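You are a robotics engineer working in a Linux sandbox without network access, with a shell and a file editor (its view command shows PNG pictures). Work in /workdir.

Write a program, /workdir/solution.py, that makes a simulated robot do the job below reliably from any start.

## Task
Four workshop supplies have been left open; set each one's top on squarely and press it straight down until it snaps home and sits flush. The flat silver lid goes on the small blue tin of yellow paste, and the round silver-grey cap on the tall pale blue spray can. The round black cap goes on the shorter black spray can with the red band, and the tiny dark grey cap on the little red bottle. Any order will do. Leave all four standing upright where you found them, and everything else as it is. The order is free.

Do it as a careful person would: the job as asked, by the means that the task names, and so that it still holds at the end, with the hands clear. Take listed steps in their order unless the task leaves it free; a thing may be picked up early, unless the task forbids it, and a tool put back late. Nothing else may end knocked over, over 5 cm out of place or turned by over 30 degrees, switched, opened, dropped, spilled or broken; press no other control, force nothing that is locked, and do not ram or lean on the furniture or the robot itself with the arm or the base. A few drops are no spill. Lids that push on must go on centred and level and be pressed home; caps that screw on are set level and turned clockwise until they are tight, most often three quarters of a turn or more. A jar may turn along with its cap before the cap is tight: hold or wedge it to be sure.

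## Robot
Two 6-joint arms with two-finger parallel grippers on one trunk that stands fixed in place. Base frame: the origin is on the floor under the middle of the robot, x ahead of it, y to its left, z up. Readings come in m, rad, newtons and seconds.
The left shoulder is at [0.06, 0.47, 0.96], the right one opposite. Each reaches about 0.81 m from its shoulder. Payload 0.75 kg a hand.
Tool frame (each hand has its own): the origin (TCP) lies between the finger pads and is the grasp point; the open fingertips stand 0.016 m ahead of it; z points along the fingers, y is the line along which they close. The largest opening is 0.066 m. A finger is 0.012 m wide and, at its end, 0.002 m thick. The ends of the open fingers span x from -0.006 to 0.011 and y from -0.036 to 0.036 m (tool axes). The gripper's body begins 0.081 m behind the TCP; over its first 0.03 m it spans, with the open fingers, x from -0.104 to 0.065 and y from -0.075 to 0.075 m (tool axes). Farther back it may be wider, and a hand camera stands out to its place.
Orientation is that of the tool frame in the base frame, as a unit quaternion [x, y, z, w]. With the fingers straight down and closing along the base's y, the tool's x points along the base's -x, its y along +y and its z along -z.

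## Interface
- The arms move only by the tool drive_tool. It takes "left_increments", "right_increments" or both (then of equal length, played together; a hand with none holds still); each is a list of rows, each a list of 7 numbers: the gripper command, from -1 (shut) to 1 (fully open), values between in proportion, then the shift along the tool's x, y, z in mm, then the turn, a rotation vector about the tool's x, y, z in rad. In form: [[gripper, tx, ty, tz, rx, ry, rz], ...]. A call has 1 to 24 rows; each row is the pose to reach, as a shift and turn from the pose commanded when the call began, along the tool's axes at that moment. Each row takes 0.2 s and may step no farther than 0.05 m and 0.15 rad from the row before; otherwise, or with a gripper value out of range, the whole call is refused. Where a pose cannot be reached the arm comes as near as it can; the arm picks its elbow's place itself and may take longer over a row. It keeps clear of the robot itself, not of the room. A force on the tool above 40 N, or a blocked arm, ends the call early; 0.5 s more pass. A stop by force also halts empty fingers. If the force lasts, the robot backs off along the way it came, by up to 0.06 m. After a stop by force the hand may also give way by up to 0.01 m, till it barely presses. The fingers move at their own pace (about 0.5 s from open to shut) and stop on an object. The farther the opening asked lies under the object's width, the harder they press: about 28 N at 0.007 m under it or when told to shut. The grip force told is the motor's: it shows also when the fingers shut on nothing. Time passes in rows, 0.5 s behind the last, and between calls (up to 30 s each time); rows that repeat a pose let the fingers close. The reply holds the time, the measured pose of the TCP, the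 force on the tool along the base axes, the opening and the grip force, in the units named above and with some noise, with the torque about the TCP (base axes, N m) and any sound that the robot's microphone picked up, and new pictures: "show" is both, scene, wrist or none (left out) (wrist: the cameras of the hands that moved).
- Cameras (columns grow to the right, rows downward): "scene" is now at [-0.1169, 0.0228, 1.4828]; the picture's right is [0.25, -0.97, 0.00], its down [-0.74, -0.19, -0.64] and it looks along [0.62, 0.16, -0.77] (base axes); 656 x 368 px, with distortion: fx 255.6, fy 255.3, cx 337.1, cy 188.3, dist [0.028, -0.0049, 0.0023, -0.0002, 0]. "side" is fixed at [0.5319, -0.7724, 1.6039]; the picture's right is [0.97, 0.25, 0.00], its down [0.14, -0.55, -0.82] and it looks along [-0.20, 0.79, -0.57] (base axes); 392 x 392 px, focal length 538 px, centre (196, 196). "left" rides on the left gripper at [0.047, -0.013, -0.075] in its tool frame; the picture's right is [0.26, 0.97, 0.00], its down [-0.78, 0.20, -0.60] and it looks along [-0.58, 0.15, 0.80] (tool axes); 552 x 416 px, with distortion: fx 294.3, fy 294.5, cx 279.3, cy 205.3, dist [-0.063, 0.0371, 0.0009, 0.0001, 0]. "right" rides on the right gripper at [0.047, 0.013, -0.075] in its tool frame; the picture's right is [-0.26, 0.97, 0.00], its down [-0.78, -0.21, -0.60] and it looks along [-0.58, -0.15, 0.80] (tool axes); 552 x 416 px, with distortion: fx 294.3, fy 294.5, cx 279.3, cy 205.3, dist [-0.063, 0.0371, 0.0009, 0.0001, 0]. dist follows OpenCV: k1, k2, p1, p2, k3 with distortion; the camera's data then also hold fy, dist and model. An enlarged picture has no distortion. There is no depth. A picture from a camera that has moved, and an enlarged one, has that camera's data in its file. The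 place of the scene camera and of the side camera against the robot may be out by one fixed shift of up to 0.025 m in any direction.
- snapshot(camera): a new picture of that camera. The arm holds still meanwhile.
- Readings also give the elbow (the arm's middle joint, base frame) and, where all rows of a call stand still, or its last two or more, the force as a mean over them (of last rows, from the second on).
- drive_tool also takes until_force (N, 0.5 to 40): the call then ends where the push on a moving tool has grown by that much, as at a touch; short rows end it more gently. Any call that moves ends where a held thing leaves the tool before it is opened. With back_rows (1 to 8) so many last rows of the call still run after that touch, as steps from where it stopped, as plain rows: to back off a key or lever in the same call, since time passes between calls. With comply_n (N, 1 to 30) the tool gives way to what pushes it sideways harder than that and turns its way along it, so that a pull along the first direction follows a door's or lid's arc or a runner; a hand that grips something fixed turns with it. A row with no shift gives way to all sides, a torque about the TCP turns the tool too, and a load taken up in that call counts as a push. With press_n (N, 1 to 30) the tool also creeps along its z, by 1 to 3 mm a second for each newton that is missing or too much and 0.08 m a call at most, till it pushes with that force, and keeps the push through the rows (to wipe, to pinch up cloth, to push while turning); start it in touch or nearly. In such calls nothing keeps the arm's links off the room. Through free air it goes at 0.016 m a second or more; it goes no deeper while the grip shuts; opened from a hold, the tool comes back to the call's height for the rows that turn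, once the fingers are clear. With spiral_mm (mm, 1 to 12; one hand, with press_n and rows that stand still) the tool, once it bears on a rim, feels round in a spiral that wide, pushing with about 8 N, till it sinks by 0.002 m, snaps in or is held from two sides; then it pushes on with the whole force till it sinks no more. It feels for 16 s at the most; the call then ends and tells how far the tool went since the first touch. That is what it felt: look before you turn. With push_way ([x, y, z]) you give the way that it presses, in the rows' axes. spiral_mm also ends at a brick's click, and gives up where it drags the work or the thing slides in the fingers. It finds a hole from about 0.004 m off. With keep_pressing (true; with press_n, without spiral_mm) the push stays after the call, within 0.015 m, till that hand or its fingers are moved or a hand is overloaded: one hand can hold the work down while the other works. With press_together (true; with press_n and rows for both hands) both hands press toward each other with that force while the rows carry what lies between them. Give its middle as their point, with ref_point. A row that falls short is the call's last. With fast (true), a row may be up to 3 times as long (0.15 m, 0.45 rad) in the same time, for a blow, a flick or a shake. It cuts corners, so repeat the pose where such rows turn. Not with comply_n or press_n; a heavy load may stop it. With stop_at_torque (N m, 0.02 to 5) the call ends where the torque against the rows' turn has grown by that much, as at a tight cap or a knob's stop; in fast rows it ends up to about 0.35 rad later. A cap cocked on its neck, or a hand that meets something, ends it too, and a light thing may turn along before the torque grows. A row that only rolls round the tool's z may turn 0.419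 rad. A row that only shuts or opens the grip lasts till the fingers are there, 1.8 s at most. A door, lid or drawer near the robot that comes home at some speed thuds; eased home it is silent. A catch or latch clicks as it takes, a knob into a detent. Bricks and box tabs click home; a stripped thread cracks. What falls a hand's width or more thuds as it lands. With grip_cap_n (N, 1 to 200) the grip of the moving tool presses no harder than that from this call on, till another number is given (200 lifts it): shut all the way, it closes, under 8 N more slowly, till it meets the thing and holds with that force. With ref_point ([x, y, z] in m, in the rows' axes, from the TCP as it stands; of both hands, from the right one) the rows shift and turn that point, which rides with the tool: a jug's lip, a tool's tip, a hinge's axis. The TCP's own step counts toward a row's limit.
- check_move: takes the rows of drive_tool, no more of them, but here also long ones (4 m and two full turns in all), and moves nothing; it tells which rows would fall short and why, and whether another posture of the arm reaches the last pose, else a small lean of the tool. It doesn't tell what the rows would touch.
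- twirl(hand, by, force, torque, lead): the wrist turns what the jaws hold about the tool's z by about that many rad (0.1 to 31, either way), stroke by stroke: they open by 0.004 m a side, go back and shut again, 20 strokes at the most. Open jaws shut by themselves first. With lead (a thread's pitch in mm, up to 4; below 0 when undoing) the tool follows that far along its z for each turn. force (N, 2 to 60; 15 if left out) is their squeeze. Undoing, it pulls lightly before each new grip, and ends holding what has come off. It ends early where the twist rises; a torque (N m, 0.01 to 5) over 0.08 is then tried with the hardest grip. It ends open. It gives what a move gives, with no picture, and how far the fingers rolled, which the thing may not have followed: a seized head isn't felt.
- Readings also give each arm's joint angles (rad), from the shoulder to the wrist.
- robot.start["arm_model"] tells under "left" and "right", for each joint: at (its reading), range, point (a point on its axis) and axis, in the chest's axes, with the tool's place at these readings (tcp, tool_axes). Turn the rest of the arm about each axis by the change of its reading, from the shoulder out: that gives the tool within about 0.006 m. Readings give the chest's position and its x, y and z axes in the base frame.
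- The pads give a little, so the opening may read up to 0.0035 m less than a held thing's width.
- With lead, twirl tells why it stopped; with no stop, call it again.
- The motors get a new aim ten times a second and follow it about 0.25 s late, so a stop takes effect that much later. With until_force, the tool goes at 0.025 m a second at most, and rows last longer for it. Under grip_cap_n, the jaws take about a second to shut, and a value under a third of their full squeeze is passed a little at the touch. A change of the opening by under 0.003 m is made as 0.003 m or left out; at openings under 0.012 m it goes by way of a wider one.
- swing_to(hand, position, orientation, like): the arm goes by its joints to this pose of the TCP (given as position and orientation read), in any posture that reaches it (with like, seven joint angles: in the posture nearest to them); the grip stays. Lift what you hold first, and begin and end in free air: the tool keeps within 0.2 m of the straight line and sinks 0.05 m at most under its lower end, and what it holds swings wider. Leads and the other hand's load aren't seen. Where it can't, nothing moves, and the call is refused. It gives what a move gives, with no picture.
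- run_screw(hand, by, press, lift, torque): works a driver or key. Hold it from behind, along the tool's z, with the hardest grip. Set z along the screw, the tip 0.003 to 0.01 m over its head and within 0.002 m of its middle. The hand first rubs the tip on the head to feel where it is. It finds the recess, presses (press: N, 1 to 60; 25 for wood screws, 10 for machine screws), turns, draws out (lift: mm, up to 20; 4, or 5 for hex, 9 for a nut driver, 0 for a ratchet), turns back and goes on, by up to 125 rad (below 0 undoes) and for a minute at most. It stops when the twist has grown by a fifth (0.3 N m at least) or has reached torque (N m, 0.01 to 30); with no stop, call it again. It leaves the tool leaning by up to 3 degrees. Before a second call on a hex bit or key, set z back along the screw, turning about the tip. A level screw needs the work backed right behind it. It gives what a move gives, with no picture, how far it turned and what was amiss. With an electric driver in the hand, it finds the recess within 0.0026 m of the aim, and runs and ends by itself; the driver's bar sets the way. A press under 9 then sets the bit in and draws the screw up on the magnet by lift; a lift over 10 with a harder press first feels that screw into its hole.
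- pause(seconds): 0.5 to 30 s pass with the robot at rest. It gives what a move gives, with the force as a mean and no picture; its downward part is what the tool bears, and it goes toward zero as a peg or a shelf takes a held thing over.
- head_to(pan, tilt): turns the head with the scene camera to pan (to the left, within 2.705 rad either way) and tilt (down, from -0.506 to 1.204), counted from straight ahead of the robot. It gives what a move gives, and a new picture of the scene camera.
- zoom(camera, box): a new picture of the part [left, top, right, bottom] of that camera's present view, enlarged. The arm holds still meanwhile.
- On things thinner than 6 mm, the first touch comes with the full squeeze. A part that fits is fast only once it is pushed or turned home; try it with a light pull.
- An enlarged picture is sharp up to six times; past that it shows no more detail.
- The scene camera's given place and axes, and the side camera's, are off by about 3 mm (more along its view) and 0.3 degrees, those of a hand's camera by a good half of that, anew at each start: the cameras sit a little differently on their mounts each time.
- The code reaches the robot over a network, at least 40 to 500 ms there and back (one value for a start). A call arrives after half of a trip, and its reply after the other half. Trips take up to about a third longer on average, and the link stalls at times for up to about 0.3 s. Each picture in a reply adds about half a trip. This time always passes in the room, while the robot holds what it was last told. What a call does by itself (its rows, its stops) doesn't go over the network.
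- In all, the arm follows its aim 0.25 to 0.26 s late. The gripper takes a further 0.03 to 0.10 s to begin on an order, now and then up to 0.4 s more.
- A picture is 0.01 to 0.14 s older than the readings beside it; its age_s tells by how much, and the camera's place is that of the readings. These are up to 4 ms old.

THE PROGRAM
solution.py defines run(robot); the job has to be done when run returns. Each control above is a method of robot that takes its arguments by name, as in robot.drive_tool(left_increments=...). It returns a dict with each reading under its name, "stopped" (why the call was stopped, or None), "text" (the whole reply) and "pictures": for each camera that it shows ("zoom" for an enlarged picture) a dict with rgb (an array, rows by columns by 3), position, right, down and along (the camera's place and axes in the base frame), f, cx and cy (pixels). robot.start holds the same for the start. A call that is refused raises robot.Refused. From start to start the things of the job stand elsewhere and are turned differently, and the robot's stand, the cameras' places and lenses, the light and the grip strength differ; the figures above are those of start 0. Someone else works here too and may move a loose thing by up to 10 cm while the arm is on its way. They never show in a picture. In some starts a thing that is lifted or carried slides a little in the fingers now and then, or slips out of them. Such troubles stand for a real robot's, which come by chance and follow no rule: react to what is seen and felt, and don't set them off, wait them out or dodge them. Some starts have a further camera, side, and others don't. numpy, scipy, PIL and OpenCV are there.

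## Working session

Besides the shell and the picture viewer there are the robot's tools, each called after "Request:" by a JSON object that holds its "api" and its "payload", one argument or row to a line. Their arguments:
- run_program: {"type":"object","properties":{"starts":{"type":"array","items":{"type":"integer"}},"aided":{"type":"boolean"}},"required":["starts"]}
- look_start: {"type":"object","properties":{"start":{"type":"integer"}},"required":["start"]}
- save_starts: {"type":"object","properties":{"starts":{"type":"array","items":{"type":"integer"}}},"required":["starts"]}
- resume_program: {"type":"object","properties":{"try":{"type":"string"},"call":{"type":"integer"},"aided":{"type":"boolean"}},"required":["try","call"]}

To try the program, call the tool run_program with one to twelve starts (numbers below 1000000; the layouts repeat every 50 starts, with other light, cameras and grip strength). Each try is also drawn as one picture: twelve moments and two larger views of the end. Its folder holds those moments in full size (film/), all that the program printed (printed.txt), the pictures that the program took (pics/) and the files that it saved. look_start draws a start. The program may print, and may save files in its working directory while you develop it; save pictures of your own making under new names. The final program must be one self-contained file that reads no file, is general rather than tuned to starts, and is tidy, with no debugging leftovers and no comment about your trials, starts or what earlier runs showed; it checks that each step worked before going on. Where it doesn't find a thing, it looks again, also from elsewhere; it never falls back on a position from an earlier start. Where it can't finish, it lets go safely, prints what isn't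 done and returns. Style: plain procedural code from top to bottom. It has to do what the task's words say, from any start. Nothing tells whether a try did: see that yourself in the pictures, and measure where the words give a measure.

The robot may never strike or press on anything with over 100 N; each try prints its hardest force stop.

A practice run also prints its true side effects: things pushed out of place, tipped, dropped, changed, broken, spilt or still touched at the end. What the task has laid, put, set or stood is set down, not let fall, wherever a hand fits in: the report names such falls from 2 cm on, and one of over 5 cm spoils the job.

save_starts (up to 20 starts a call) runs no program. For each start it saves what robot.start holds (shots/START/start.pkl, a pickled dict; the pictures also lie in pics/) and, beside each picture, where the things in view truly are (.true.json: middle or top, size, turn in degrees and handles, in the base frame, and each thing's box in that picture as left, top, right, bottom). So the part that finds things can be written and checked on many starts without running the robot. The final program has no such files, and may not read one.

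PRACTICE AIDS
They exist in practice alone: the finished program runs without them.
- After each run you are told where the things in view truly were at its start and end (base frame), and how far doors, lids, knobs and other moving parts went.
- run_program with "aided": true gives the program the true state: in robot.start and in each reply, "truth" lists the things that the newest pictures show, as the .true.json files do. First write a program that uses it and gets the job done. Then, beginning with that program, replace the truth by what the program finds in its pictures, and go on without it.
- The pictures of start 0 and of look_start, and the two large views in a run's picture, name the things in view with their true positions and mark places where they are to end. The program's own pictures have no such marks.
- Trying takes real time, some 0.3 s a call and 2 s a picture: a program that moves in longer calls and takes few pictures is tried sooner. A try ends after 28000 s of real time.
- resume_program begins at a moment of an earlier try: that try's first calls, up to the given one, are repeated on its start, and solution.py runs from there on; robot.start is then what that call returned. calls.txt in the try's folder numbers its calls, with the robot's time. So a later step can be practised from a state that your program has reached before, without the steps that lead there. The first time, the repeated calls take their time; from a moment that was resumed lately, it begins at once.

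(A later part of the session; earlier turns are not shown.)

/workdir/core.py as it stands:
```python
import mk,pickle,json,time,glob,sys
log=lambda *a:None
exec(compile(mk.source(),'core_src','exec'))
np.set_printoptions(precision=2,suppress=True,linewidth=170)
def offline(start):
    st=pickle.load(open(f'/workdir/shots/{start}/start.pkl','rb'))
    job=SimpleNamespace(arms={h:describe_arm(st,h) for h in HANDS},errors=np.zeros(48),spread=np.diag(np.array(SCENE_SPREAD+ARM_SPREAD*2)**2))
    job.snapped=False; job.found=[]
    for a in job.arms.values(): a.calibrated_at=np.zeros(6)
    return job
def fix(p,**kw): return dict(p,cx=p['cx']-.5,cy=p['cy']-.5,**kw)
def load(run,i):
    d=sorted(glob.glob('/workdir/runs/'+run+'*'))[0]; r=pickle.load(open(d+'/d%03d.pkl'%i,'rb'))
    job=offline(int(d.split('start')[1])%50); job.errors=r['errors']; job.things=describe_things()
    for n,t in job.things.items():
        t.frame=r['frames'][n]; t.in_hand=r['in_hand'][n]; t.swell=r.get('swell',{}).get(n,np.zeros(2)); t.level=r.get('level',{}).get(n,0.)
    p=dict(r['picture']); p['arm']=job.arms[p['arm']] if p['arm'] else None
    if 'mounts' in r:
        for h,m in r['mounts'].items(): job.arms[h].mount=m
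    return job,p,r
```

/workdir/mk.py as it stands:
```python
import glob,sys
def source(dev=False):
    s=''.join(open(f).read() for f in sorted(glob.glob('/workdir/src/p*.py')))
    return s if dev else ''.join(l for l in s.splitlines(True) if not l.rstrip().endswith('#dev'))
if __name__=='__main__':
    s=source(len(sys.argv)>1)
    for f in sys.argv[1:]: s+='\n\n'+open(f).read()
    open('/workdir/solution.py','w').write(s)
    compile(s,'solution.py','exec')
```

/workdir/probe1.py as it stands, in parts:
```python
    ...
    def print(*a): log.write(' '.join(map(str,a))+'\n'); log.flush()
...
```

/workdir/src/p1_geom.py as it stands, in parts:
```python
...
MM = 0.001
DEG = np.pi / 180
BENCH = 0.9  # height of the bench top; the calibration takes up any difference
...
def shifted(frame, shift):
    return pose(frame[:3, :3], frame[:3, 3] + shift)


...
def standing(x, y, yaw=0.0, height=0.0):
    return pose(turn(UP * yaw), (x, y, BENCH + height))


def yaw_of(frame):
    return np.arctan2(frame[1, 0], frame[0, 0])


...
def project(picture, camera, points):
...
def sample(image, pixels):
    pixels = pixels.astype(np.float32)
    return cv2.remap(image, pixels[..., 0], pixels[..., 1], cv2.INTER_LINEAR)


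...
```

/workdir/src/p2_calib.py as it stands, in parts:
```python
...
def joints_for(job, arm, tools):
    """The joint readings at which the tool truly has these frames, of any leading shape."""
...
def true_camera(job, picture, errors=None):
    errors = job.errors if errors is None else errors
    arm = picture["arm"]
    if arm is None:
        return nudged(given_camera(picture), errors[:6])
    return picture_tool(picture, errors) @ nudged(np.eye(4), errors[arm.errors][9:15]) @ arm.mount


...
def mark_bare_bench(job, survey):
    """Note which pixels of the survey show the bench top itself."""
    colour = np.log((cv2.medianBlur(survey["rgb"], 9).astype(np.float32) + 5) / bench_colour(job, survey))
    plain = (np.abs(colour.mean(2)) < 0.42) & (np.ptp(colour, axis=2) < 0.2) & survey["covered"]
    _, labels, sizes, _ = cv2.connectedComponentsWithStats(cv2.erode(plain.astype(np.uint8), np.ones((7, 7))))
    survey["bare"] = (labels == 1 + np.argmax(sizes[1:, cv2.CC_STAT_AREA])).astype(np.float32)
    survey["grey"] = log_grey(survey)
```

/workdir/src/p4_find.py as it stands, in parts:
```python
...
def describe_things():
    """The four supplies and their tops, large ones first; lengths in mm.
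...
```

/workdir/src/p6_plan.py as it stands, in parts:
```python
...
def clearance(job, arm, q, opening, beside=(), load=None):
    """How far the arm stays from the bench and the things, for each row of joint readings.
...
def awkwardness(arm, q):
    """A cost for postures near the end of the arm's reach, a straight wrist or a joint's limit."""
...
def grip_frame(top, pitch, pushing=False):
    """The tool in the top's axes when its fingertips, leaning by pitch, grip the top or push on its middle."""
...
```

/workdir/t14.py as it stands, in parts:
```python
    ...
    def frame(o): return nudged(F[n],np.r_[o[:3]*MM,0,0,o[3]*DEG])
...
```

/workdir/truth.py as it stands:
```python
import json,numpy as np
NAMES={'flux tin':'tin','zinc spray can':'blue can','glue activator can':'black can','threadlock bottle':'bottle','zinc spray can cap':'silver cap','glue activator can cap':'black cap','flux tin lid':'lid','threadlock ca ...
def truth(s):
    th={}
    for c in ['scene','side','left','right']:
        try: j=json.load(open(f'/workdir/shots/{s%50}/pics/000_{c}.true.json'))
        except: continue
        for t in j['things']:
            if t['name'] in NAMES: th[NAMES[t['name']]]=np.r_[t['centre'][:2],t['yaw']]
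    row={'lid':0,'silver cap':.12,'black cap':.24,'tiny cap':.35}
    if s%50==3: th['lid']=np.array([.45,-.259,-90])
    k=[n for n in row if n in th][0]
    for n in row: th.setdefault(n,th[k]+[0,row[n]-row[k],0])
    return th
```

Request:
{"api": "run_program", "payload": {
  "starts": [6,1,2,5],
  "aided": true
}}

```text
start 6: the program ran to its end; ended at 593 s after 451 calls; force stops 0; side effects: none; picture: runs/016_start6/film.png
truly, at the start (base frame, m): flux tin middle [0.456, -0.159, 0.908], turned -50.0 degrees; zinc spray can middle [0.524, 0.047, 0.988], turned -144.0 degrees; glue activator can middle [0.527, 0.262, 0.972], turned 138.0 degrees; threadlock bottle middle [0.376, 0.233, 0.925], turned -29.0 degrees; glue activator can button middle [0.527, 0.262, 1.053], slid to -0.0 (shut 0.0, open 0.003); glue activator can cap middle [0.4, 0.158, 0.919], turned -90.0 degrees; threadlock cap middle [0.4, 0.268, 0.907], turned -90.0 degrees; zinc spray can button middle [0.524, 0.047, 1.086], slid to -0.0 (shut 0.0, open 0.003); zinc spray can cap middle [0.4, 0.038, 0.919], turned -90.0 degrees; flux tin lid middle [0.4, -0.082, 0.902], turned -90.0 degrees; aluminium block middle [0.66, -0.44, 0.915], turned -90.0 degrees
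truly, at the end (base frame, m): flux tin middle [0.456, -0.159, 0.908], turned -50.0 degrees; zinc spray can middle [0.525, 0.047, 0.988], turned -146.0 degrees; glue activator can middle [0.527, 0.262, 0.972], turned 138.0 degrees; threadlock bottle middle [0.375, 0.233, 0.925], turned -28.0 degrees; glue activator can cap middle [0.527, 0.262, 1.058], turned -175.0 degrees; glue activator can button middle [0.527, 0.262, 1.053], slid to -0.0 (shut 0.0, open 0.003); threadlock cap middle [0.375, 0.233, 0.947], turned -17.0 degrees
truly, parts that move: glue activator can button slides from 0 (shut) to 3 (open) mm: -0 at the start, -0 to -0 on the way, -0 at the end; zinc spray can button slides from 0 (shut) to 3 (open) mm: -0 at the start, -0 to -0 on the way, -0 at the end; desk fan vanes turns from 0 (shut) to 180 (open) degrees: 0 at the start, 0 to 0 on the way, 0 at the end; desk fan speed dial turns from 0 (shut) to 120 (open) degrees: 0 at the start, 0 to 0 on the way, 0 at the end; kitchen scale tare button slides from 0 (shut) to 2 (open) mm: -0 at the start, -0 to -0 on the way, -0 at the end; top side bench drawer slides from 0 (shut) to 420 (open) mm: -0 at the start, -0 to -0 on the way, -0 at the end; middle side bench drawer slides from 0 (shut) to 420 (open) mm: 0 at the start, 0 to 0 on the way, 0 at the end; spray bottle trigger turns from 0 (shut) to 20 (open) degrees: -0 at the start, -0 to -0 on the way, -0 at the end
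The lid is on the tin.
The tiny cap is on the bottle.
The black cap is on the black can.
The silver cap is on the blue can.

start 1: the program ran to its end; ended at 570 s after 476 calls; force stops 0; side effects: none; picture: runs/016_start1/film.png
truly, at the start (base frame, m): flux tin middle [0.507, -0.168, 0.908], turned 22.0 degrees; zinc spray can middle [0.537, 0.068, 0.988], turned 180.0 degrees; glue activator can middle [0.626, 0.18, 0.972], turned 107.0 degrees; threadlock bottle middle [0.541, 0.248, 0.925], turned 96.0 degrees; zinc spray can button middle [0.537, 0.068, 1.086], slid to -0.0 (shut 0.0, open 0.003); glue activator can cap middle [0.466, 0.18, 0.919], turned -90.0 degrees; threadlock cap middle [0.466, 0.29, 0.907], turned -90.0 degrees; zinc spray can cap middle [0.466, 0.06, 0.919], turned -90.0 degrees; glue activator can button middle [0.626, 0.18, 1.053], slid to -0.0 (shut 0.0, open 0.003); flux tin lid middle [0.466, -0.06, 0.902], turned -90.0 degrees; cable scrap middle [0.622, -0.629, 0.904], turned -50.0 degrees
truly, at the end (base frame, m): flux tin middle [0.508, -0.167, 0.908], turned 23.0 degrees; zinc spray can middle [0.538, 0.068, 0.988], turned 179.0 degrees; glue activator can middle [0.627, 0.18, 0.972], turned 106.0 degrees; threadlock bottle middle [0.54, 0.247, 0.925], turned 96.0 degrees; threadlock cap middle [0.54, 0.247, 0.947], turned -81.0 degrees
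truly, parts that move: zinc spray can button slides from 0 (shut) to 3 (open) mm: -0 at the start, -0 to -0 on the way, -0 at the end; glue activator can button slides from 0 (shut) to 3 (open) mm: -0 at the start, -0 to -0 on the way, -0 at the end; desk fan vanes turns from 0 (shut) to 180 (open) degrees: 0 at the start, 0 to 0 on the way, 0 at the end; kitchen scale tare button slides from 0 (shut) to 2 (open) mm: -0 at the start, -0 to -0 on the way, -0 at the end; top side bench drawer slides from 0 (shut) to 420 (open) mm: -0 at the start, -0 to -0 on the way, -0 at the end; middle side bench drawer slides from 0 (shut) to 420 (open) mm: 0 at the start, 0 to 0 on the way, 0 at the end; spray bottle trigger turns from 0 (shut) to 20 (open) degrees: -0 at the start, -0 to -0 on the way, -0 at the end
The lid is on the tin.
The tiny cap is on the bottle.
The black cap is on the black can.
The silver cap is on the blue can.

start 2: the program ran to its end; ended at 513 s after 441 calls; force stops 0; side effects: none; picture: runs/016_start2/film.png
truly, at the start (base frame, m): flux tin middle [0.437, -0.04, 0.908], turned 19.0 degrees; zinc spray can middle [0.573, 0.191, 0.988], turned -134.0 degrees; glue activator can middle [0.587, 0.371, 0.972], turned 81.0 degrees; threadlock bottle middle [0.588, 0.303, 0.925], turned 66.0 degrees; glue activator can cap middle [0.447, 0.28, 0.919], turned -90.0 degrees; threadlock cap middle [0.447, 0.39, 0.907], turned -90.0 degrees; zinc spray can button middle [0.573, 0.191, 1.086], slid to -0.0 (shut 0.0, open 0.003); glue activator can button middle [0.587, 0.371, 1.053], slid to -0.0 (shut 0.0, open 0.003); zinc spray can cap middle [0.447, 0.16, 0.919], turned -90.0 degrees; cable scrap middle [0.622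, -0.529, 0.904], turned -50.0 degrees; flux tin lid middle [0.447, 0.04, 0.902], turned -90.0 degrees
truly, at the end (base frame, m): flux tin middle [0.437, -0.04, 0.908], turned 19.0 degrees; zinc spray can middle [0.573, 0.191, 0.988], turned -134.0 degrees; glue activator can middle [0.587, 0.371, 0.972], turned 81.0 degrees; threadlock bottle middle [0.59, 0.302, 0.925], turned 66.0 degrees; glue activator can cap middle [0.587, 0.371, 1.058], turned -75.0 degrees; glue activator can button middle [0.587, 0.371, 1.053], slid to -0.0 (shut 0.0, open 0.003); zinc spray can cap middle [0.573, 0.191, 1.091], turned -170.0 degrees; zinc spray can button middle [0.573, 0.191, 1.086], slid to -0.0 (shut 0.0, open 0.003); threadlock cap middle [0.59, 0.302, 0.947], turned -21.0 degrees
truly, parts that move: zinc spray can button slides from 0 (shut) to 3 (open) mm: -0 at the start, -0 to -0 on the way, -0 at the end; glue activator can button slides from 0 (shut) to 3 (open) mm: -0 at the start, -0 to -0 on the way, -0 at the end; kitchen scale tare button slides from 0 (shut) to 2 (open) mm: -0 at the start, -0 to -0 on the way, -0 at the end; top side bench drawer slides from 0 (shut) to 420 (open) mm: 0 at the start, 0 to 0 on the way, 0 at the end; middle side bench drawer slides from 0 (shut) to 420 (open) mm: 0 at the start, 0 to 0 on the way, 0 at the end; spray bottle trigger turns from 0 (shut) to 20 (open) degrees: -0 at the start, -0 to -0 on the way, -0 at the end
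The lid is on the tin.
The tiny cap is on the bottle.
The black cap is on the black can.
The silver cap is on the blue can.

start 5: the program ran to its end; ended at 738 s after 599 calls; force stops 0; side effects: none; picture: runs/016_start5/film.png
truly, at the start (base frame, m): flux tin middle [0.481, -0.118, 0.908], turned -48.0 degrees; zinc spray can middle [0.468, -0.015, 0.988], turned -107.0 degrees; glue activator can middle [0.511, 0.131, 0.972], turned 31.0 degrees; threadlock bottle middle [0.5, 0.294, 0.925], turned -15.0 degrees; glue activator can button middle [0.511, 0.131, 1.053], slid to -0.0 (shut 0.0, open 0.003); glue activator can cap middle [0.4, 0.235, 0.919], turned -90.0 degrees; zinc spray can cap middle [0.4, 0.115, 0.919], turned -90.0 degrees; zinc spray can button middle [0.468, -0.015, 1.086], slid to -0.0 (shut 0.0, open 0.003); threadlock cap middle [0.4, 0.345, 0.907], turned -90.0 degrees; flux tin lid middle [0.4, -0.005, 0.902], turned -90.0 degrees; aluminium block middle [0.66, -0.39, 0.915], turned -90.0 degrees
truly, at the end (base frame, m): flux tin middle [0.481, -0.118, 0.908], turned -48.0 degrees; zinc spray can middle [0.468, -0.014, 0.988], turned -108.0 degrees; glue activator can middle [0.511, 0.131, 0.972], turned 31.0 degrees; threadlock bottle middle [0.499, 0.293, 0.925], turned -15.0 degrees; flux tin lid middle [0.422, 0.401, 0.902], turned -49.0 degrees; threadlock cap middle [0.499, 0.293, 0.947], turned -115.0 degrees; glue activator can cap middle [0.511, 0.131, 1.058], turned -89.0 degrees; glue activator can button middle [0.511, 0.131, 1.053], slid to -0.0 (shut 0.0, open 0.003)
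truly, parts that move: glue activator can button slides from 0 (shut) to 3 (open) mm: -0 at the start, -0 to -0 on the way, -0 at the end; zinc spray can button slides from 0 (shut) to 3 (open) mm: -0 at the start, -0 to -0 on the way, -0 at the end; desk fan vanes turns from 0 (shut) to 180 (open) degrees: 0 at the start, 0 to 0 on the way, 0 at the end; desk fan speed dial turns from 0 (shut) to 120 (open) degrees: 0 at the start, 0 to 0 on the way, 0 at the end; kitchen scale tare button slides from 0 (shut) to 2 (open) mm: -0 at the start, -0 to -0 on the way, -0 at the end; top side bench drawer slides from 0 (shut) to 420 (open) mm: -0 at the start, -0 to -0 on the way, -0 at the end; middle side bench drawer slides from 0 (shut) to 420 (open) mm: 0 at the start, 0 to 0 on the way, 0 at the end
The lid is NOT fast on the tin.
The tiny cap is on the bottle.
The black cap is on the black can.
The silver cap is on the blue can.
```

```bash
cd /workdir; grep -E '==|TROUBLE|FOUND|EVENT|END| end|head|pushed|route| off' runs/016_start5/log.txt | cut -c1-230; for s in 1 2 6; do echo; grep -E '==|TROUBLE|EVENT|END| end|head|pushed| off' runs/016_start$s/log.txt | cut -c1-150; done
```

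```text
FOUND 1 blue ca/None:0.59 black c/None:0.61 tin/None:0.98 bottle/None:0.61 silver /None:0.78 black c/None:0.88 lid/None:0.97 tiny ca/None:0.91
== tiny cap set left pitch 15 head 340 cost 0.0 t 65
 route 0.31
 off [-2.  -0.2 -1.9  0.5  0.6 -0.1] F [-8.4  5.  -4.9]
 route 0.17
 head 0.77
   EVENT 153.80 snap None [0.0145, 0.0659]
 end 12 True tiny cap:[499 293 947] t0 y-115.0 bottle:[499 293 925] t0 y-15.0
FOUND 13 tiny ca^/10:0.89 blue ca/10:0.62 black c/10:0.62 tin/10:0.98 silver /10:0.78 black c/10:0.88 lid/10:0.97
== black cap set left pitch 30 head 325 cost 0.0 t 171
 route 0.36
 off [ 0.1  1.  -1.2 -0.1  0.  -0.2] F [-7.2  5.8 -0.5]
 route 0.29
 head 0.57
   EVENT 247.60 snap None [0.0445, 0.0659]
 end 24 True black cap:[ 511  131 1058] t0 y-89.0 black can:[511 131 972] t0 y31.0
FOUND 25 tiny ca^/10:0.90 black c^/10:0.79 blue ca/10:0.63 tin/10:0.98 silver /10:0.79 lid/10:0.97
== silver cap set right pitch 42 head 55 cost 0.1 t 268
 route 1.01
 off [ 0.1 -0.6 -1.4 -0.5  0.2 -0.1] F [ -7.3 -15.2  -0.7]
 route 0.72
 head 0.59
   EVENT 372.30 snap None [0.0596, 0.0477]
 end 36 True silver ca:[ 468  -14 1091] t0 y-96.0 blue can:[468 -14 988] t0 y-108.0
FOUND 37 tiny ca^/10:0.89 black c^/10:0.79 silver ^/10:0.72 tin/10:0.98 lid/10:0.97
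== lid move left pitch 42 head 270 cost 2.6 t 392
 route 0.58
 off [ 0.7  0.2 -1.1 -0.  -0.   0.1] F [ 5.7 -3.6  6.6]
FOUND 43 lid^/10:0.00! tiny ca^/10:0.89 black c^/10:0.79 silver ^/10:0.74 tin/10:0.98 lid/10:0.89
== lid move left pitch 9 head 132 cost 0.0 t 450
 route 0.31
 off [-0.1 -0.3 -0.9  0.7  0.4 -0.3] F [ 4.2 -0.3  9.2]
FOUND 49 lid^/10:0.00! tiny ca^/10:0.89 black c^/10:0.79 silver ^/10:0.80 tin/10:0.98 lid/10:0.90
== lid move left pitch 9 head 131 cost 0.0 t 513
 route 0.31
 off [-0.7  0.1 -0.9 -0.3  0.1 -0. ] F [-8.8  2.  -1.6]
FOUND 55 lid^/10:0.00! tiny ca^/10:0.89 black c^/10:0.79 silver ^/10:0.79 tin/10:0.98 lid/10:0.90
== lid move left pitch 9 head 131 cost 0.0 t 567
 route 0.31
 off [ 0.  -0.4  0.8  0.2  0.6 -0.1] F [-2.3  1.9  3.4]
FOUND 61 lid^/10:0.00! tiny ca^/10:0.89 black c^/10:0.79 silver ^/10:0.80 tin/10:0.98 lid/10:0.90
== lid move left pitch 9 head 131 cost 0.0 t 626
 route 0.31
 off [-0.2 -0.1 -0.8  0.1  0.1 -0.4] F [ 5.5 -1.5  6.4]
FOUND 67 lid^/10:0.00! tiny ca^/10:0.89 black c^/10:0.78 silver ^/10:0.80 tin/10:0.98 lid/10:0.90
== lid move left pitch 9 head 131 cost 0.0 t 680
 route 0.31
 off [-0.1  0.7 -1.  -0.2  0.1  0. ] F [ 4.3 -1.5  6.3]
FOUND 73 lid^/10:0.00! tiny ca^/10:0.89 black c^/10:0.78 silver ^/10:0.80 tin/10:0.98 lid/10:0.90
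END [False, True, True, True] 737.20 96.78

== lid set right pitch 12 head 90 cost 0.0 t 67
 off [-0.5  0.   0.1  0.7  0.  -0. ] F [19.6 17.8  1.1]
 head 0.41
   EVENT 186.40 snap None [0.0659, 0.0407]
 end 12 True lid:[ 508 -167  920] t0 y-157.0 tin:[ 508 -167  908] t0 y23.0
== tiny cap set left pitch 15 head 335 cost 0.0 t 207
 off [-1.5  1.  -1.4  0.   0.8  0.4] F [-13.6   6.5  -2.7]
 head 0.81
   EVENT 295.40 snap None [0.0145, 0.0559]
 end 24 True tiny cap:[540 247 947] t0 y-81.0 bottle:[540 247 925] t0 y96.0
== black cap set left pitch 42 head 40 cost 0.2 t 314
 off [-0.  -0.4 -0.7  0.5  1.   0.2] F [-5.7  6.4  0.9]
 head 0.54
   EVENT 415.30 snap None [0.0449, 0.0559]
 end 36 True black cap:[ 627  180 1058] t0 y-159.0 black can:[627 180 972] t0 y106.0
== silver cap set left pitch 45 head 25 cost 0.2 t 436
 off [ 0.9 -0.9  0.7 -0.1  0.4  0.2] F [ 1.8 -5.8  4.2]
 head 0.67
   EVENT 547.90 snap None [0.0481, 0.0559]
 end 48 True silver ca:[ 538   68 1091] t0 y-155.0 blue can:[538  68 988] t0 y179.0
END [True, True, True, True] 568.70 63.35

== lid set right pitch 30 head 89 cost 0.3 t 64
 off [-0.6  0.6  0.9  0.6 -0.6 -0.6] F [20.7 20.7  1.9]
 head 0.00
   EVENT 172.30 snap None [0.066, 0.0406]
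 end 12 True lid:[437 -40 920] t0 y-161.0 tin:[437 -40 908] t0 y19.0
== tiny cap set left pitch 15 head 350 cost 2.9 t 193
 off [ 0.3 -0.1 -0.1 -0.3  0.5  0.2] F [-7.3  1.4 -2.2]
 head 0.80
   EVENT 280.00 snap None [0.0149, 0.0558]
 end 24 True tiny cap:[590 302 947] t0 y-21.0 bottle:[590 302 925] t0 y66.0
== black cap set left pitch 30 head 335 cost 0.0 t 300
 off [-0.1 -0.6  0.5 -0.2  0.3 -0.2] F [11.9 -6.2 -3.4]
 head 0.54
   EVENT 388.00 snap None [0.045, 0.0558]
 end 36 True black cap:[ 587  371 1058] t0 y-75.0 black can:[587 371 972] t0 y81.0
== silver cap set left pitch 39 head 50 cost 0.1 t 407
 off [-0.2  0.1 -0.1  0.5 -0.  -0. ] F [-12.9  17.1  -1.5]
 head 0.67
   EVENT 493.90 snap None [0.048, 0.0558]
 end 48 True silver ca:[ 573  191 1091] t0 y-170.0 blue can:[573 191 988] t0 y-134.0
END [True, True, True, True] 512.10 63.10

== lid set right pitch 9 head 270 cost 0.0 t 70
 off [-0.3 -0.3 -0.5 -0.7  0.   0.1] F [-10.2 -12.5  -2.7]
 head 0.37
   EVENT 188.00 snap None [0.066, 0.0408]
 end 12 True lid:[ 456 -159  920] t0 y-51.0 tin:[ 456 -159  908] t0 y-50.0
== tiny cap set left pitch 18 head 250 cost 0.1 t 209
 off [-0.3  0.3 -1.7  0.   0.6  0.2] F [ 6.8 -3.4 -5.2]
 head 0.80
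   EVENT 309.20 snap None [0.0144, 0.056]
 end 24 True tiny cap:[375 233 947] t0 y-17.0 bottle:[375 233 925] t0 y-28.0
== black cap set left pitch 30 head 60 cost 0.0 t 329
 off [ 0.4  0.4  1.5  0.3 -0.8 -0.1] F [ 13.6 -17.6  -0.3]
 head 0.56
   EVENT 426.20 snap None [0.0448, 0.056]
 end 36 True black cap:[ 527  262 1058] t0 y-175.0 black can:[527 262 972] t0 y138.0
== silver cap set left pitch 48 head 30 cost 0.2 t 446
 off [ 0.3  1.3  0.6  0.5 -0.2  0.8] F [-5.8 12.2 -0.7]
 head 0.45
   EVENT 568.60 snap None [0.0476, 0.056]
 end 48 True silver ca:[ 525   47 1091] t0 y-164.0 blue can:[525  47 988] t0 y-146.0
END [True, True, True, True] 590.60 64.47
```

View /workdir/runs/016_start6/film.png

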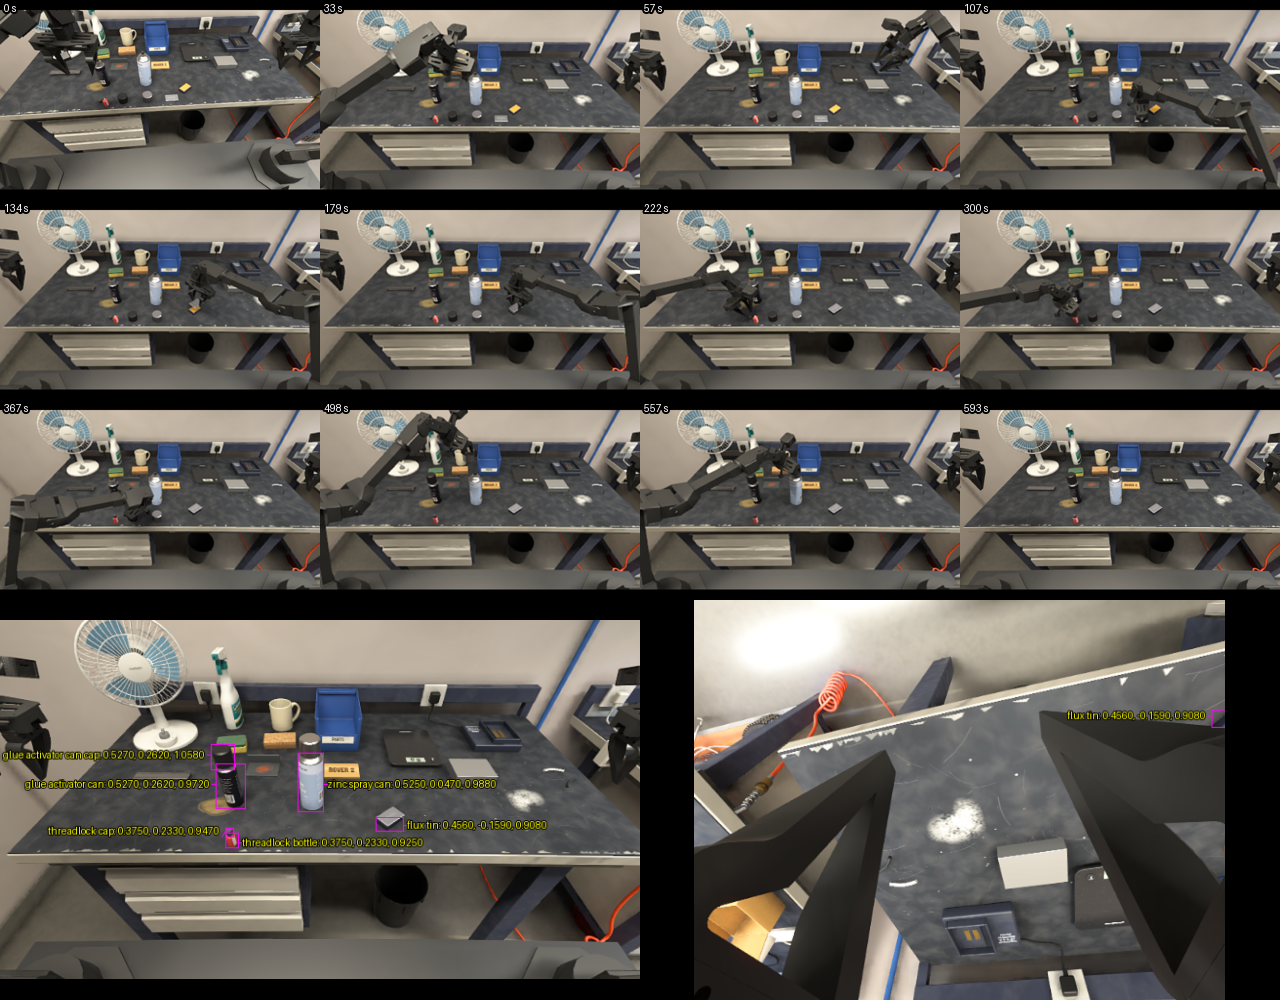

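```bash
cd /workdir && cat > t24.py <<'E'
from core import *
from truth import truth
for s in (5,9,22):
    job=offline(s); job.things=describe_things(); tr=truth(s); print(s,{k:v for k,v in tr.items() if k in('lid','tin','blue can','black can')})
    for n,th in job.things.items(): th.frame=standing(*tr[n][:2],tr[n][2]*DEG)
    top=job.things['lid']; print(' '*11,''.join('%5d'%p for p in range(-50,71,10)))
    for arm in job.arms.values():
      for what,th,hs,op in (('pick',top,(0,.01),.056),('set',top.base,(top.seat,.042),.056)):
        for way in yaw_of(th.frame)+np.array([0,np.pi]):
          o=''
          for pitch in range(-50,71,10):
            grip=grip_frame(top,pitch*DEG); q=joints_for(job,arm,[standing(*th.frame[:2,3],way,h)@grip for h in hs])
            a=awkwardness(arm,q).max(); room=clearance(job,arm,q,op,(th,top),None if th is top else (top,inv(grip))).min()
            o+='%5s'%('%.0f'%(room/MM) if np.isfinite(a) else '-' if (q[:,2]-arm.bend).min()<.15 else 'w' if q[:,4].min()<.2 else 'L')
          if any(c.isdigit() for c in o): print(arm.name[0],what.ljust(4),'%4.0f'%(way/DEG),o)
job,p,r=load('016_start5',37); p['covered']=np.ones(p['rgb'].shape[:2],bool); mark_bare_bench(job,p)
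X,Y=np.meshgrid(np.arange(.8,.28,-.001),np.arange(.6,-.6,-.001),indexing='ij'); px=project(p,true_camera(job,p),np.dstack([X,Y,0*X+BENCH]))
im=sample(p['rgb'],px)[:,:,::-1].copy(); b=sample(p['bare'],px); im[b<.5,2]=200
for x in np.arange(.3,.8,.05): cv2.putText(im,'%.2f'%x,(0,int((.8-x)*1000)),0,.4,(255,255,255))
for y in np.arange(-.5,.6,.1): cv2.putText(im,'|%.1f'%y,(int((.6-y)*1000),510),0,.4,(255,255,255))
cv2.imwrite('v/a.png',im)
E
python t24.py
```

```text
5 {'tin': array([  0.48,  -0.12, -48.  ]), 'blue can': array([   0.47,   -0.01, -107.  ]), 'black can': array([ 0.51,  0.13, 31.  ]), 'lid': array([  0.4 ,  -0.01, -90.  ])}
              -50  -40  -30  -20  -10    0   10   20   30   40   50   60   70
l pick  -90     -    -    -    -    -    -    0    0    0    0    0    0  -18
l pick   90   -15    0    0    0    0    -    -    -    -    -    -    -    -
l set   -48     -    -    -    -    -    -    -    -    -    -    0    0    w
l set   132     0    -    -    -    -    -    -    -    -    -    -    -    -
r pick  -90   -15    0    0    0    0    0    -    -    -    -    -    -    -
r pick   90     -    -    -    -    -    0    0    0    0    0    0    0  -18
r set   -48     3   30   34   34   22   10    3    0   -8   -7    0    0   -1
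r set   132     0   -5   -9   -0    0    6    5    7   24   45   38   18   -1
9 {'tin': array([ 0.58, -0.1 , 58.  ]), 'blue can': array([   0.51,   -0.22, -132.  ]), 'black can': array([ 0.48,  0.06, -5.  ]), 'lid': array([  0.4 ,  -0.19, -90.  ])}
              -50  -40  -30  -20  -10    0   10   20   30   40   50   60   70
l pick  -90     -    -    -    -    -    -    -    -    -    -    -    0  -18
r pick  -90   -15    4    1    1    1    2    2   10   18    1    0    L    L
r pick   90   -15    0    9   18    8    2    1    1    1    1    6    1  -18
r set    58     -    -    -    -    -    -    -    -  -12  -38  -38  -38  -38
r set   238   -38  -38  -18   -1    -    -    -    -    -    -    -    -    -
22 {'tin': array([  0.59,  -0.21, -72.  ]), 'blue can': array([   0.6 ,   -0.03, -174.  ]), 'black can': array([ 0.58,  0.13, 46.  ]), 'lid': array([  0.45,  -0.14, -90.  ])}
              -50  -40  -30  -20  -10    0   10   20   30   40   50   60   70
l pick  -90     -    -    -    -    -    -    -    -    -    -    -    0  -18
l pick   90   -15    -    -    -    -    -    -    -    -    -    -    -    -
r pick  -90   -15   13   40   66   71   68   51   35   18    -    -    -    -
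r pick   90     -    -    9   29   52   74   74   69   56   39   20    1  -18
r set   108     -    -    -    -    -    -    -    -    -    -    -   18    L
```

View /workdir/v/a.png

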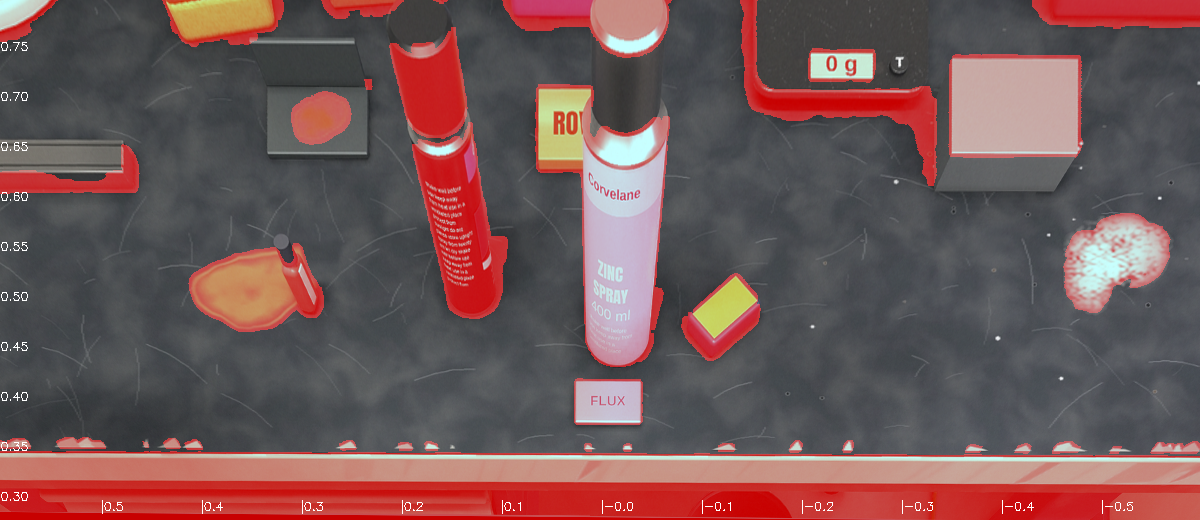

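```bash
cd /workdir && cat > t24.py <<'E'
from core import *
from truth import truth
for s in (5,9,22):
    job=offline(s); job.things=describe_things(); tr=truth(s); print(s)
    for n,th in job.things.items(): th.frame=standing(*tr[n][:2],tr[n][2]*DEG)
    top=job.things['lid']; P=range(-40,66,5); print(' '*15,''.join('%4d'%p for p in P))
    for arm in job.arms.values():
      for what,th,hs,op in (('pick',top,(0,.01),.056),('set',top.base,(top.seat,.042),.056)):
        for way in yaw_of(th.frame)+np.array([0,np.pi]):
         for off in (-24,0,24):
          o='';best=-99
          for pitch in P:
            grip=shifted(grip_frame(top,pitch*DEG),(off*MM,0,0)); q=joints_for(job,arm,[standing(*th.frame[:2,3],way,h)@grip for h in hs])
            a=awkwardness(arm,q).max(); room=clearance(job,arm,q,op,(th,top),None if th is top else (top,inv(grip))).min()
            o+='%4s'%('%.0f'%(room/MM) if np.isfinite(a) else '-' if (q[:,2]-arm.bend).min()<.15 else 'w' if q[:,4].min()<.2 else 'L')
            if np.isfinite(a): best=max(best,room/MM)
          if best>1: print(arm.name[0],what.ljust(4),'%4.0f %3d'%(way/DEG,off),o)
E
python t24.py; grep -A30 '== lid' runs/016_start1/log.txt | sed -n '1,40p' | cut -c1-235
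```

```text
5
                 -40 -35 -30 -25 -20 -15 -10  -5   0   5  10  15  20  25  30  35  40  45  50  55  60  65
l pick  -90 -24    -   -   -   -   -   -   -   -   0   0   0   0   0   4   8  10   1   0   0   0   0  -9
l pick   90  24    7  13  12  10   5   0   0   0   0   0   -   -   -   -   -   -   -   -   -   -   -   -
r pick  -90  24    1   0   0   0   0   0   0   0   0   0   -   -   -   -   -   -   -   -   -   -   -   -
r pick   90 -24    -   -   -   -   -   -   -   0   0   0   0   0   0   0   0   0   0   0   2   3   1  -9
r set   -48 -24   29  29  29  24  17  11   6   3   2   0   0   0  -2  -5  -5  -2   0   0   0   0   0   0
r set   -48   0   30  34  34  34  34  29  22  15  10   5   3   2   0  -3  -8 -10  -7  -2   0   0   0   0
r set   -48  24   30  34  34  34  34  34  34  34  27  20  13   8   5   3  -3  -9 -11 -10  -8  -4  -0   0
r set   132 -24  -11 -10  -6   0   0   5   5   6   5   5   7  11  19  29  41  53  56  47  38  28  18   9
r set   132   0   -5  -9  -9  -6  -0   0   0   5   6   5   5   5   7  14  24  34  45  47  38  28  18   9
r set   132  24    0   0  -3  -5  -4   0   0   0   0   3   5   5   5   7  14  22  29  29  29  28  18   9
9
                 -40 -35 -30 -25 -20 -15 -10  -5   0   5  10  15  20  25  30  35  40  45  50  55  60  65
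r pick  -90 -24    1   1   1   1   1   1   1   2   5   9  15  21  28  26  18  10   1   0   L   L   L   L
r pick  -90   0    4   2   1   1   1   1   1   1   2   1   2   5  10  15  18  10   1   0   0   0   L   L
r pick  -90  24   13  13   9   5   2   1   1   1   1   1   1   1   1   3   6  10  11   4   0   0   0   L
r pick   90 -24    0   0   2   8   4   2   1   1   1   1   1   1   1   1   3   7  11  17  20  10   1  -9
r pick   90   0    0   2   9  17  18  13   8   4   2   1   1   1   1   1   1   1   1   3   6  10   1  -9
r pick   90  24    7  13  20  28  36  31  25  18  13   7   3   1   1   1   1   1   1   1   1   1   1  -9
22
                 -40 -35 -30 -25 -20 -15 -10  -5   0   5  10  15  20  25  30  35  40  45  50  55  60  65
r pick  -90 -24   13  27  40  53  66  69  68  65  60  54  48  41  34  26   -   -   -   -   -   -   -   -
r pick  -90   0   13  27  40  53  66  68  71  73  68  60  51  43  35  26  18   -   -   -   -   -   -   -
r pick  -90  24   13  27  40  53  63  64  65  66  67  69  64  55  46  36  27  19  11   -   -   -   -   -
r pick   90 -24    0   0   2  15  28  41  52  64  69  68  67  66  64  63  56  48  39  29  20  10   1  -9
r pick   90   0    -   -   9  17  29  41  52  64  74  76  74  71  69  64  56  48  39  29  20  10   1  -9
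r pick   90  24    -   -   -   -  36  41  46  50  55  59  63  66  68  64  56  48  39  29  20  10   1  -9
r set   108   0    -   -   -   -   -   -   -   -   -   -   -   -   -   -   -   -   -   -   -   -  18   9
r set   108  24    -   -   -   -   -   -   -   -   -   -   -   -   -   -   -   -   -   -  38  28  18   9
== lid set right pitch 12 head 90 cost 0.0 t 67
 route 0.55
 look 2 1 0.85 [ 0.2  0.3 -0.4  0.1 -0.   0.1] [463.8 -59.  899.4] lid:[466 -60 902] t0 y-90.0
 look 3 1 0.82 [0.1 0.  0.1 0.  0.  0. ] [464.  -59.  899.5] lid:[466 -60 902] t0 y-90.0
 look 4 1 0.74 [ 0.1 -0.1  0.4 -0.   0.   0.1] [464.  -59.2 899.9] lid:[466 -60 902] t0 y-90.0
 off [-0.5  0.   0.1  0.7  0.  -0. ] F [19.6 17.8  1.1]
 held 5 1 0.83 0.83 slip [-0.2  0.  -1.8  0.3  0.9  0.1] base REL [-40.9 107.7   1.8  -0.2   0.9  67.5] sw [0.2 0. ] gap 40.7 lid:[467 -61 904] t0 y-90.0 tin:[ 507 -168  908] t0 y22.0
 held 6 1 0.76 0.76 slip [ 0.1  0.  -0.3  0.1  0.1  0. ] base REL [-39.8 107.9  24.2  -0.5   0.8  67.6] sw [0.1 0. ] gap 40.7 lid:[468 -60 926] t0 y-90.0 tin:[ 507 -168  908] t0 y22.0
 route 0.18
 head 0.41
 held 7 1 0.90 0.90 slip [-0.4 -0.1  0.1 -0.1  0.2  0.1] base 0.45 [-0.  -0.  -0.   0.  -0.  -0.2] REL [ 0.5 -2.5 50.2  0.4  0.  -0.2] sw [-0.1 -0. ] gap 40.7 lid:[ 508 -171  952] t1 y-158.0 tin:[ 507 -168  908] t0 y22.0
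 held 8 1 0.92 0.92 slip [-0. -0.  0. -0.  0.  0.] base 0.40 [ 0.  -0.1 -0.1 -0.   0.   0. ] REL [ 0.3  0.3 42.8 -0.7 -0.1  0.1] sw [-0. -0.] gap 40.7 lid:[ 508 -168  944] t2 y-157.0 tin:[ 507 -168  908] t0 y22.0
 held 9 1 0.92 0.92 slip [ 0. -0. -0. -0. -0. -0.] base 0.41 [ 0.2 -0.  -0.3 -0.   0.  -0. ] REL [-0.8  0.2 33.3  0.9 -0.1 -0. ] sw [ 0. -0.] gap 40.7 lid:[ 507 -168  935] t1 y-157.0 tin:[ 507 -168  908] t0 y22.0
 held 10 1 0.92 0.92 slip [ 0.  0.  0. -0.  0. -0.] base 0.41 [ 0.2  0.2  0.7  0.  -0.1  0.4] REL [-0.4 -1.3 25.1 -0.3  0.4 -0.2] sw [-0. -0.] gap 40.7 lid:[ 508 -169  927] t1 y-157.0 tin:[ 507 -168  908] t0 y22.0
 held 11 1 0.93 0.93 slip [-0.  0. -0. -0.  0. -0.] base 0.38 [ 0.7 -0.1 -0.4 -0.   0.  -0.1] REL [-0.7 -0.9 26.4 -0.5  0.3 -0.1] sw [ 0. -0.] gap 40.7 lid:[ 508 -169  928] t2 y-157.0 tin:[ 507 -168  908] t0 y22.0
   step [ 0.2  0.  22.3 -1.  -0.2 -0. ] F [18.6 12.8  1. ] lead [  1.5 -36.7   0.7   2.6  -0.2   4.3] gap 40.7
   step [ 0.3  0.1 21.6 -1.1 -0.2 -0. ] F [17.  12.   0.9] lead [  1.1 -36.5   2.9   3.6  -2.2   3.4] gap 40.7
   step [ 0.3  0.  21.3 -1.2 -0.2 -0. ] F [16.6 12.   1.9] lead [  1.  -35.3   4.5   4.6  -3.9   2.8] gap 40.7
   step [ 0.3  0.1 20.6 -1.4 -0.4 -0. ] F [18.  12.4  2.4] lead [  1.  -32.6   1.9   4.4  -0.4   2.6] gap 40.7
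   step [ 0.8 -0.1 19.5 -0.1  0.6 -0.1] F [-15.6 -11.4   0. ] lead [ 1.2  3.   3.8  4.8 -5.7  3.6] gap 40.7
   step [ 0.8  0.  19.5 -0.1  0.6 -0.1] F [-3.5 -0.8  6.7] lead [ 1.   5.1  4.2  4.8 -3.   3.4] gap 40.7
   step [ 0.8  0.  19.3 -0.1  0.6 -0.1] F [-0.8  0.5  6. ] lead [1.  7.3 3.7 4.8 0.7 3.4] gap 40.7
   step [ 0.8 -0.1 19.3 -0.2  0.8 -0.3] F [-8.  -6.1  3.5] lead [-0.5  8.9  5.1  9.5  1.3 -1.9] gap 40.7
   step [ 0.2 -0.7 19.4  0.   1.  -0.3] F [-9.9 -7.2  5.4] lead [-0.4 10.9  6.8  9.7 -2.  -1.7] gap 40.7
   step [ 0.1 -0.7 19.3  0.   1.  -0.3] F [-0.4 -0.7  9.3] lead [ 0.3 13.6  6.1  9.7 -1.5 -1.8] gap 40.7
   step [ 0.1 -0.7 19.1  0.   1.  -0.3] F [-6.2 -4.7  7.3] lead [ 0.3 15.9  5.6  9.7 -0.9 -1.9] gap 40.7
   step [ 0.1 -0.7 19.   0.   1.  -0.3] F [ 0.6 -1.1 11.2] lead [ 0.3 18.4  5.4  9.8 -0.6 -1.9] gap 40.7
   step [ 0.4 -0.7 18.9  0.1  1.1 -0.3] F [-13.   -9.5   7. ] lead [ 0.  17.9 10.5 10.9 -5.3 -2.3] gap 40.7
   step [ 0.6 -0.3 18.5  0.2  1.  -0.3] F [-11.6  -8.6   9.6] lead [ 1.3 19.3 10.7  8.8 -3.8 -1.3] gap 40.7
   step [ 0.7 -0.2 18.5  0.   1.  -0.3] F [-2.6 -3.3 13.6] lead [ 0.9 22.6  9.2  9.8 -1.2 -2. ] gap 40.7
   EVENT 186.40 snap None [0.0659, 0.0407]
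```

```bash
cd /workdir && python - <<'E'
import cv2,numpy as np
ims=[cv2.imread(f'runs/016_start{s}/d{i:03d}.jpg') for s,i in ((1,7),(1,10),(2,7),(2,10),(6,7),(6,10))]
ims=[cv2.resize(i,(552,416)) for i in ims]
cv2.imwrite('v/a.png',np.vstack([np.hstack(ims[0::2]),np.hstack(ims[1::2])]))
E
for s in 1 2 6; do grep -o 'base [0-9.]\+ ' runs/016_start$s/log.txt | tr '\n' ' ' | sed 's/base //g'; echo;  grep -o 'held [0-9]* . [0-9.]* [0-9.]*' runs/016_start$s/log.txt | awk '{printf "%s ",$5}'; echo; done
```

```text
0.45  0.40  0.41  0.41  0.38  0.82  0.78  0.76  0.82  0.82  0.81  0.82  0.92  0.86  0.86  0.47  0.51  0.71  0.65  0.66  
0.83 0.76 0.90 0.92 0.92 0.92 0.93 0.83 0.86 0.77 0.80 0.83 0.89 0.90 0.80 0.80 0.75 0.83 0.81 0.82 0.81 0.74 0.78 0.80 0.78 0.78 0.76 0.78 
0.36  0.50  0.47  0.49  0.48  0.76  0.76  0.69  0.75  0.73  0.71  0.88  0.89  0.85  0.85  0.56  0.71  0.77  0.71  0.59  
0.75 0.74 0.89 0.89 0.89 0.87 0.87 0.80 0.80 0.84 0.68 0.80 0.81 0.81 0.69 0.68 0.71 0.74 0.72 0.76 0.74 0.70 0.81 0.81 0.84 0.80 0.80 0.77 
0.39  0.41  0.37  0.19  0.39  0.81  0.76  0.72  0.68  0.68  0.84  0.87  0.91  0.81  0.81  0.72  0.67  0.70  0.57  0.55  
0.80 0.75 0.68 0.70 0.70 0.67 0.66 0.90 0.93 0.91 0.90 0.92 0.90 0.90 0.81 0.86 0.79 0.82 0.83 0.81 0.82 0.79 0.89 0.81 0.77 0.77 0.77 0.75 
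```

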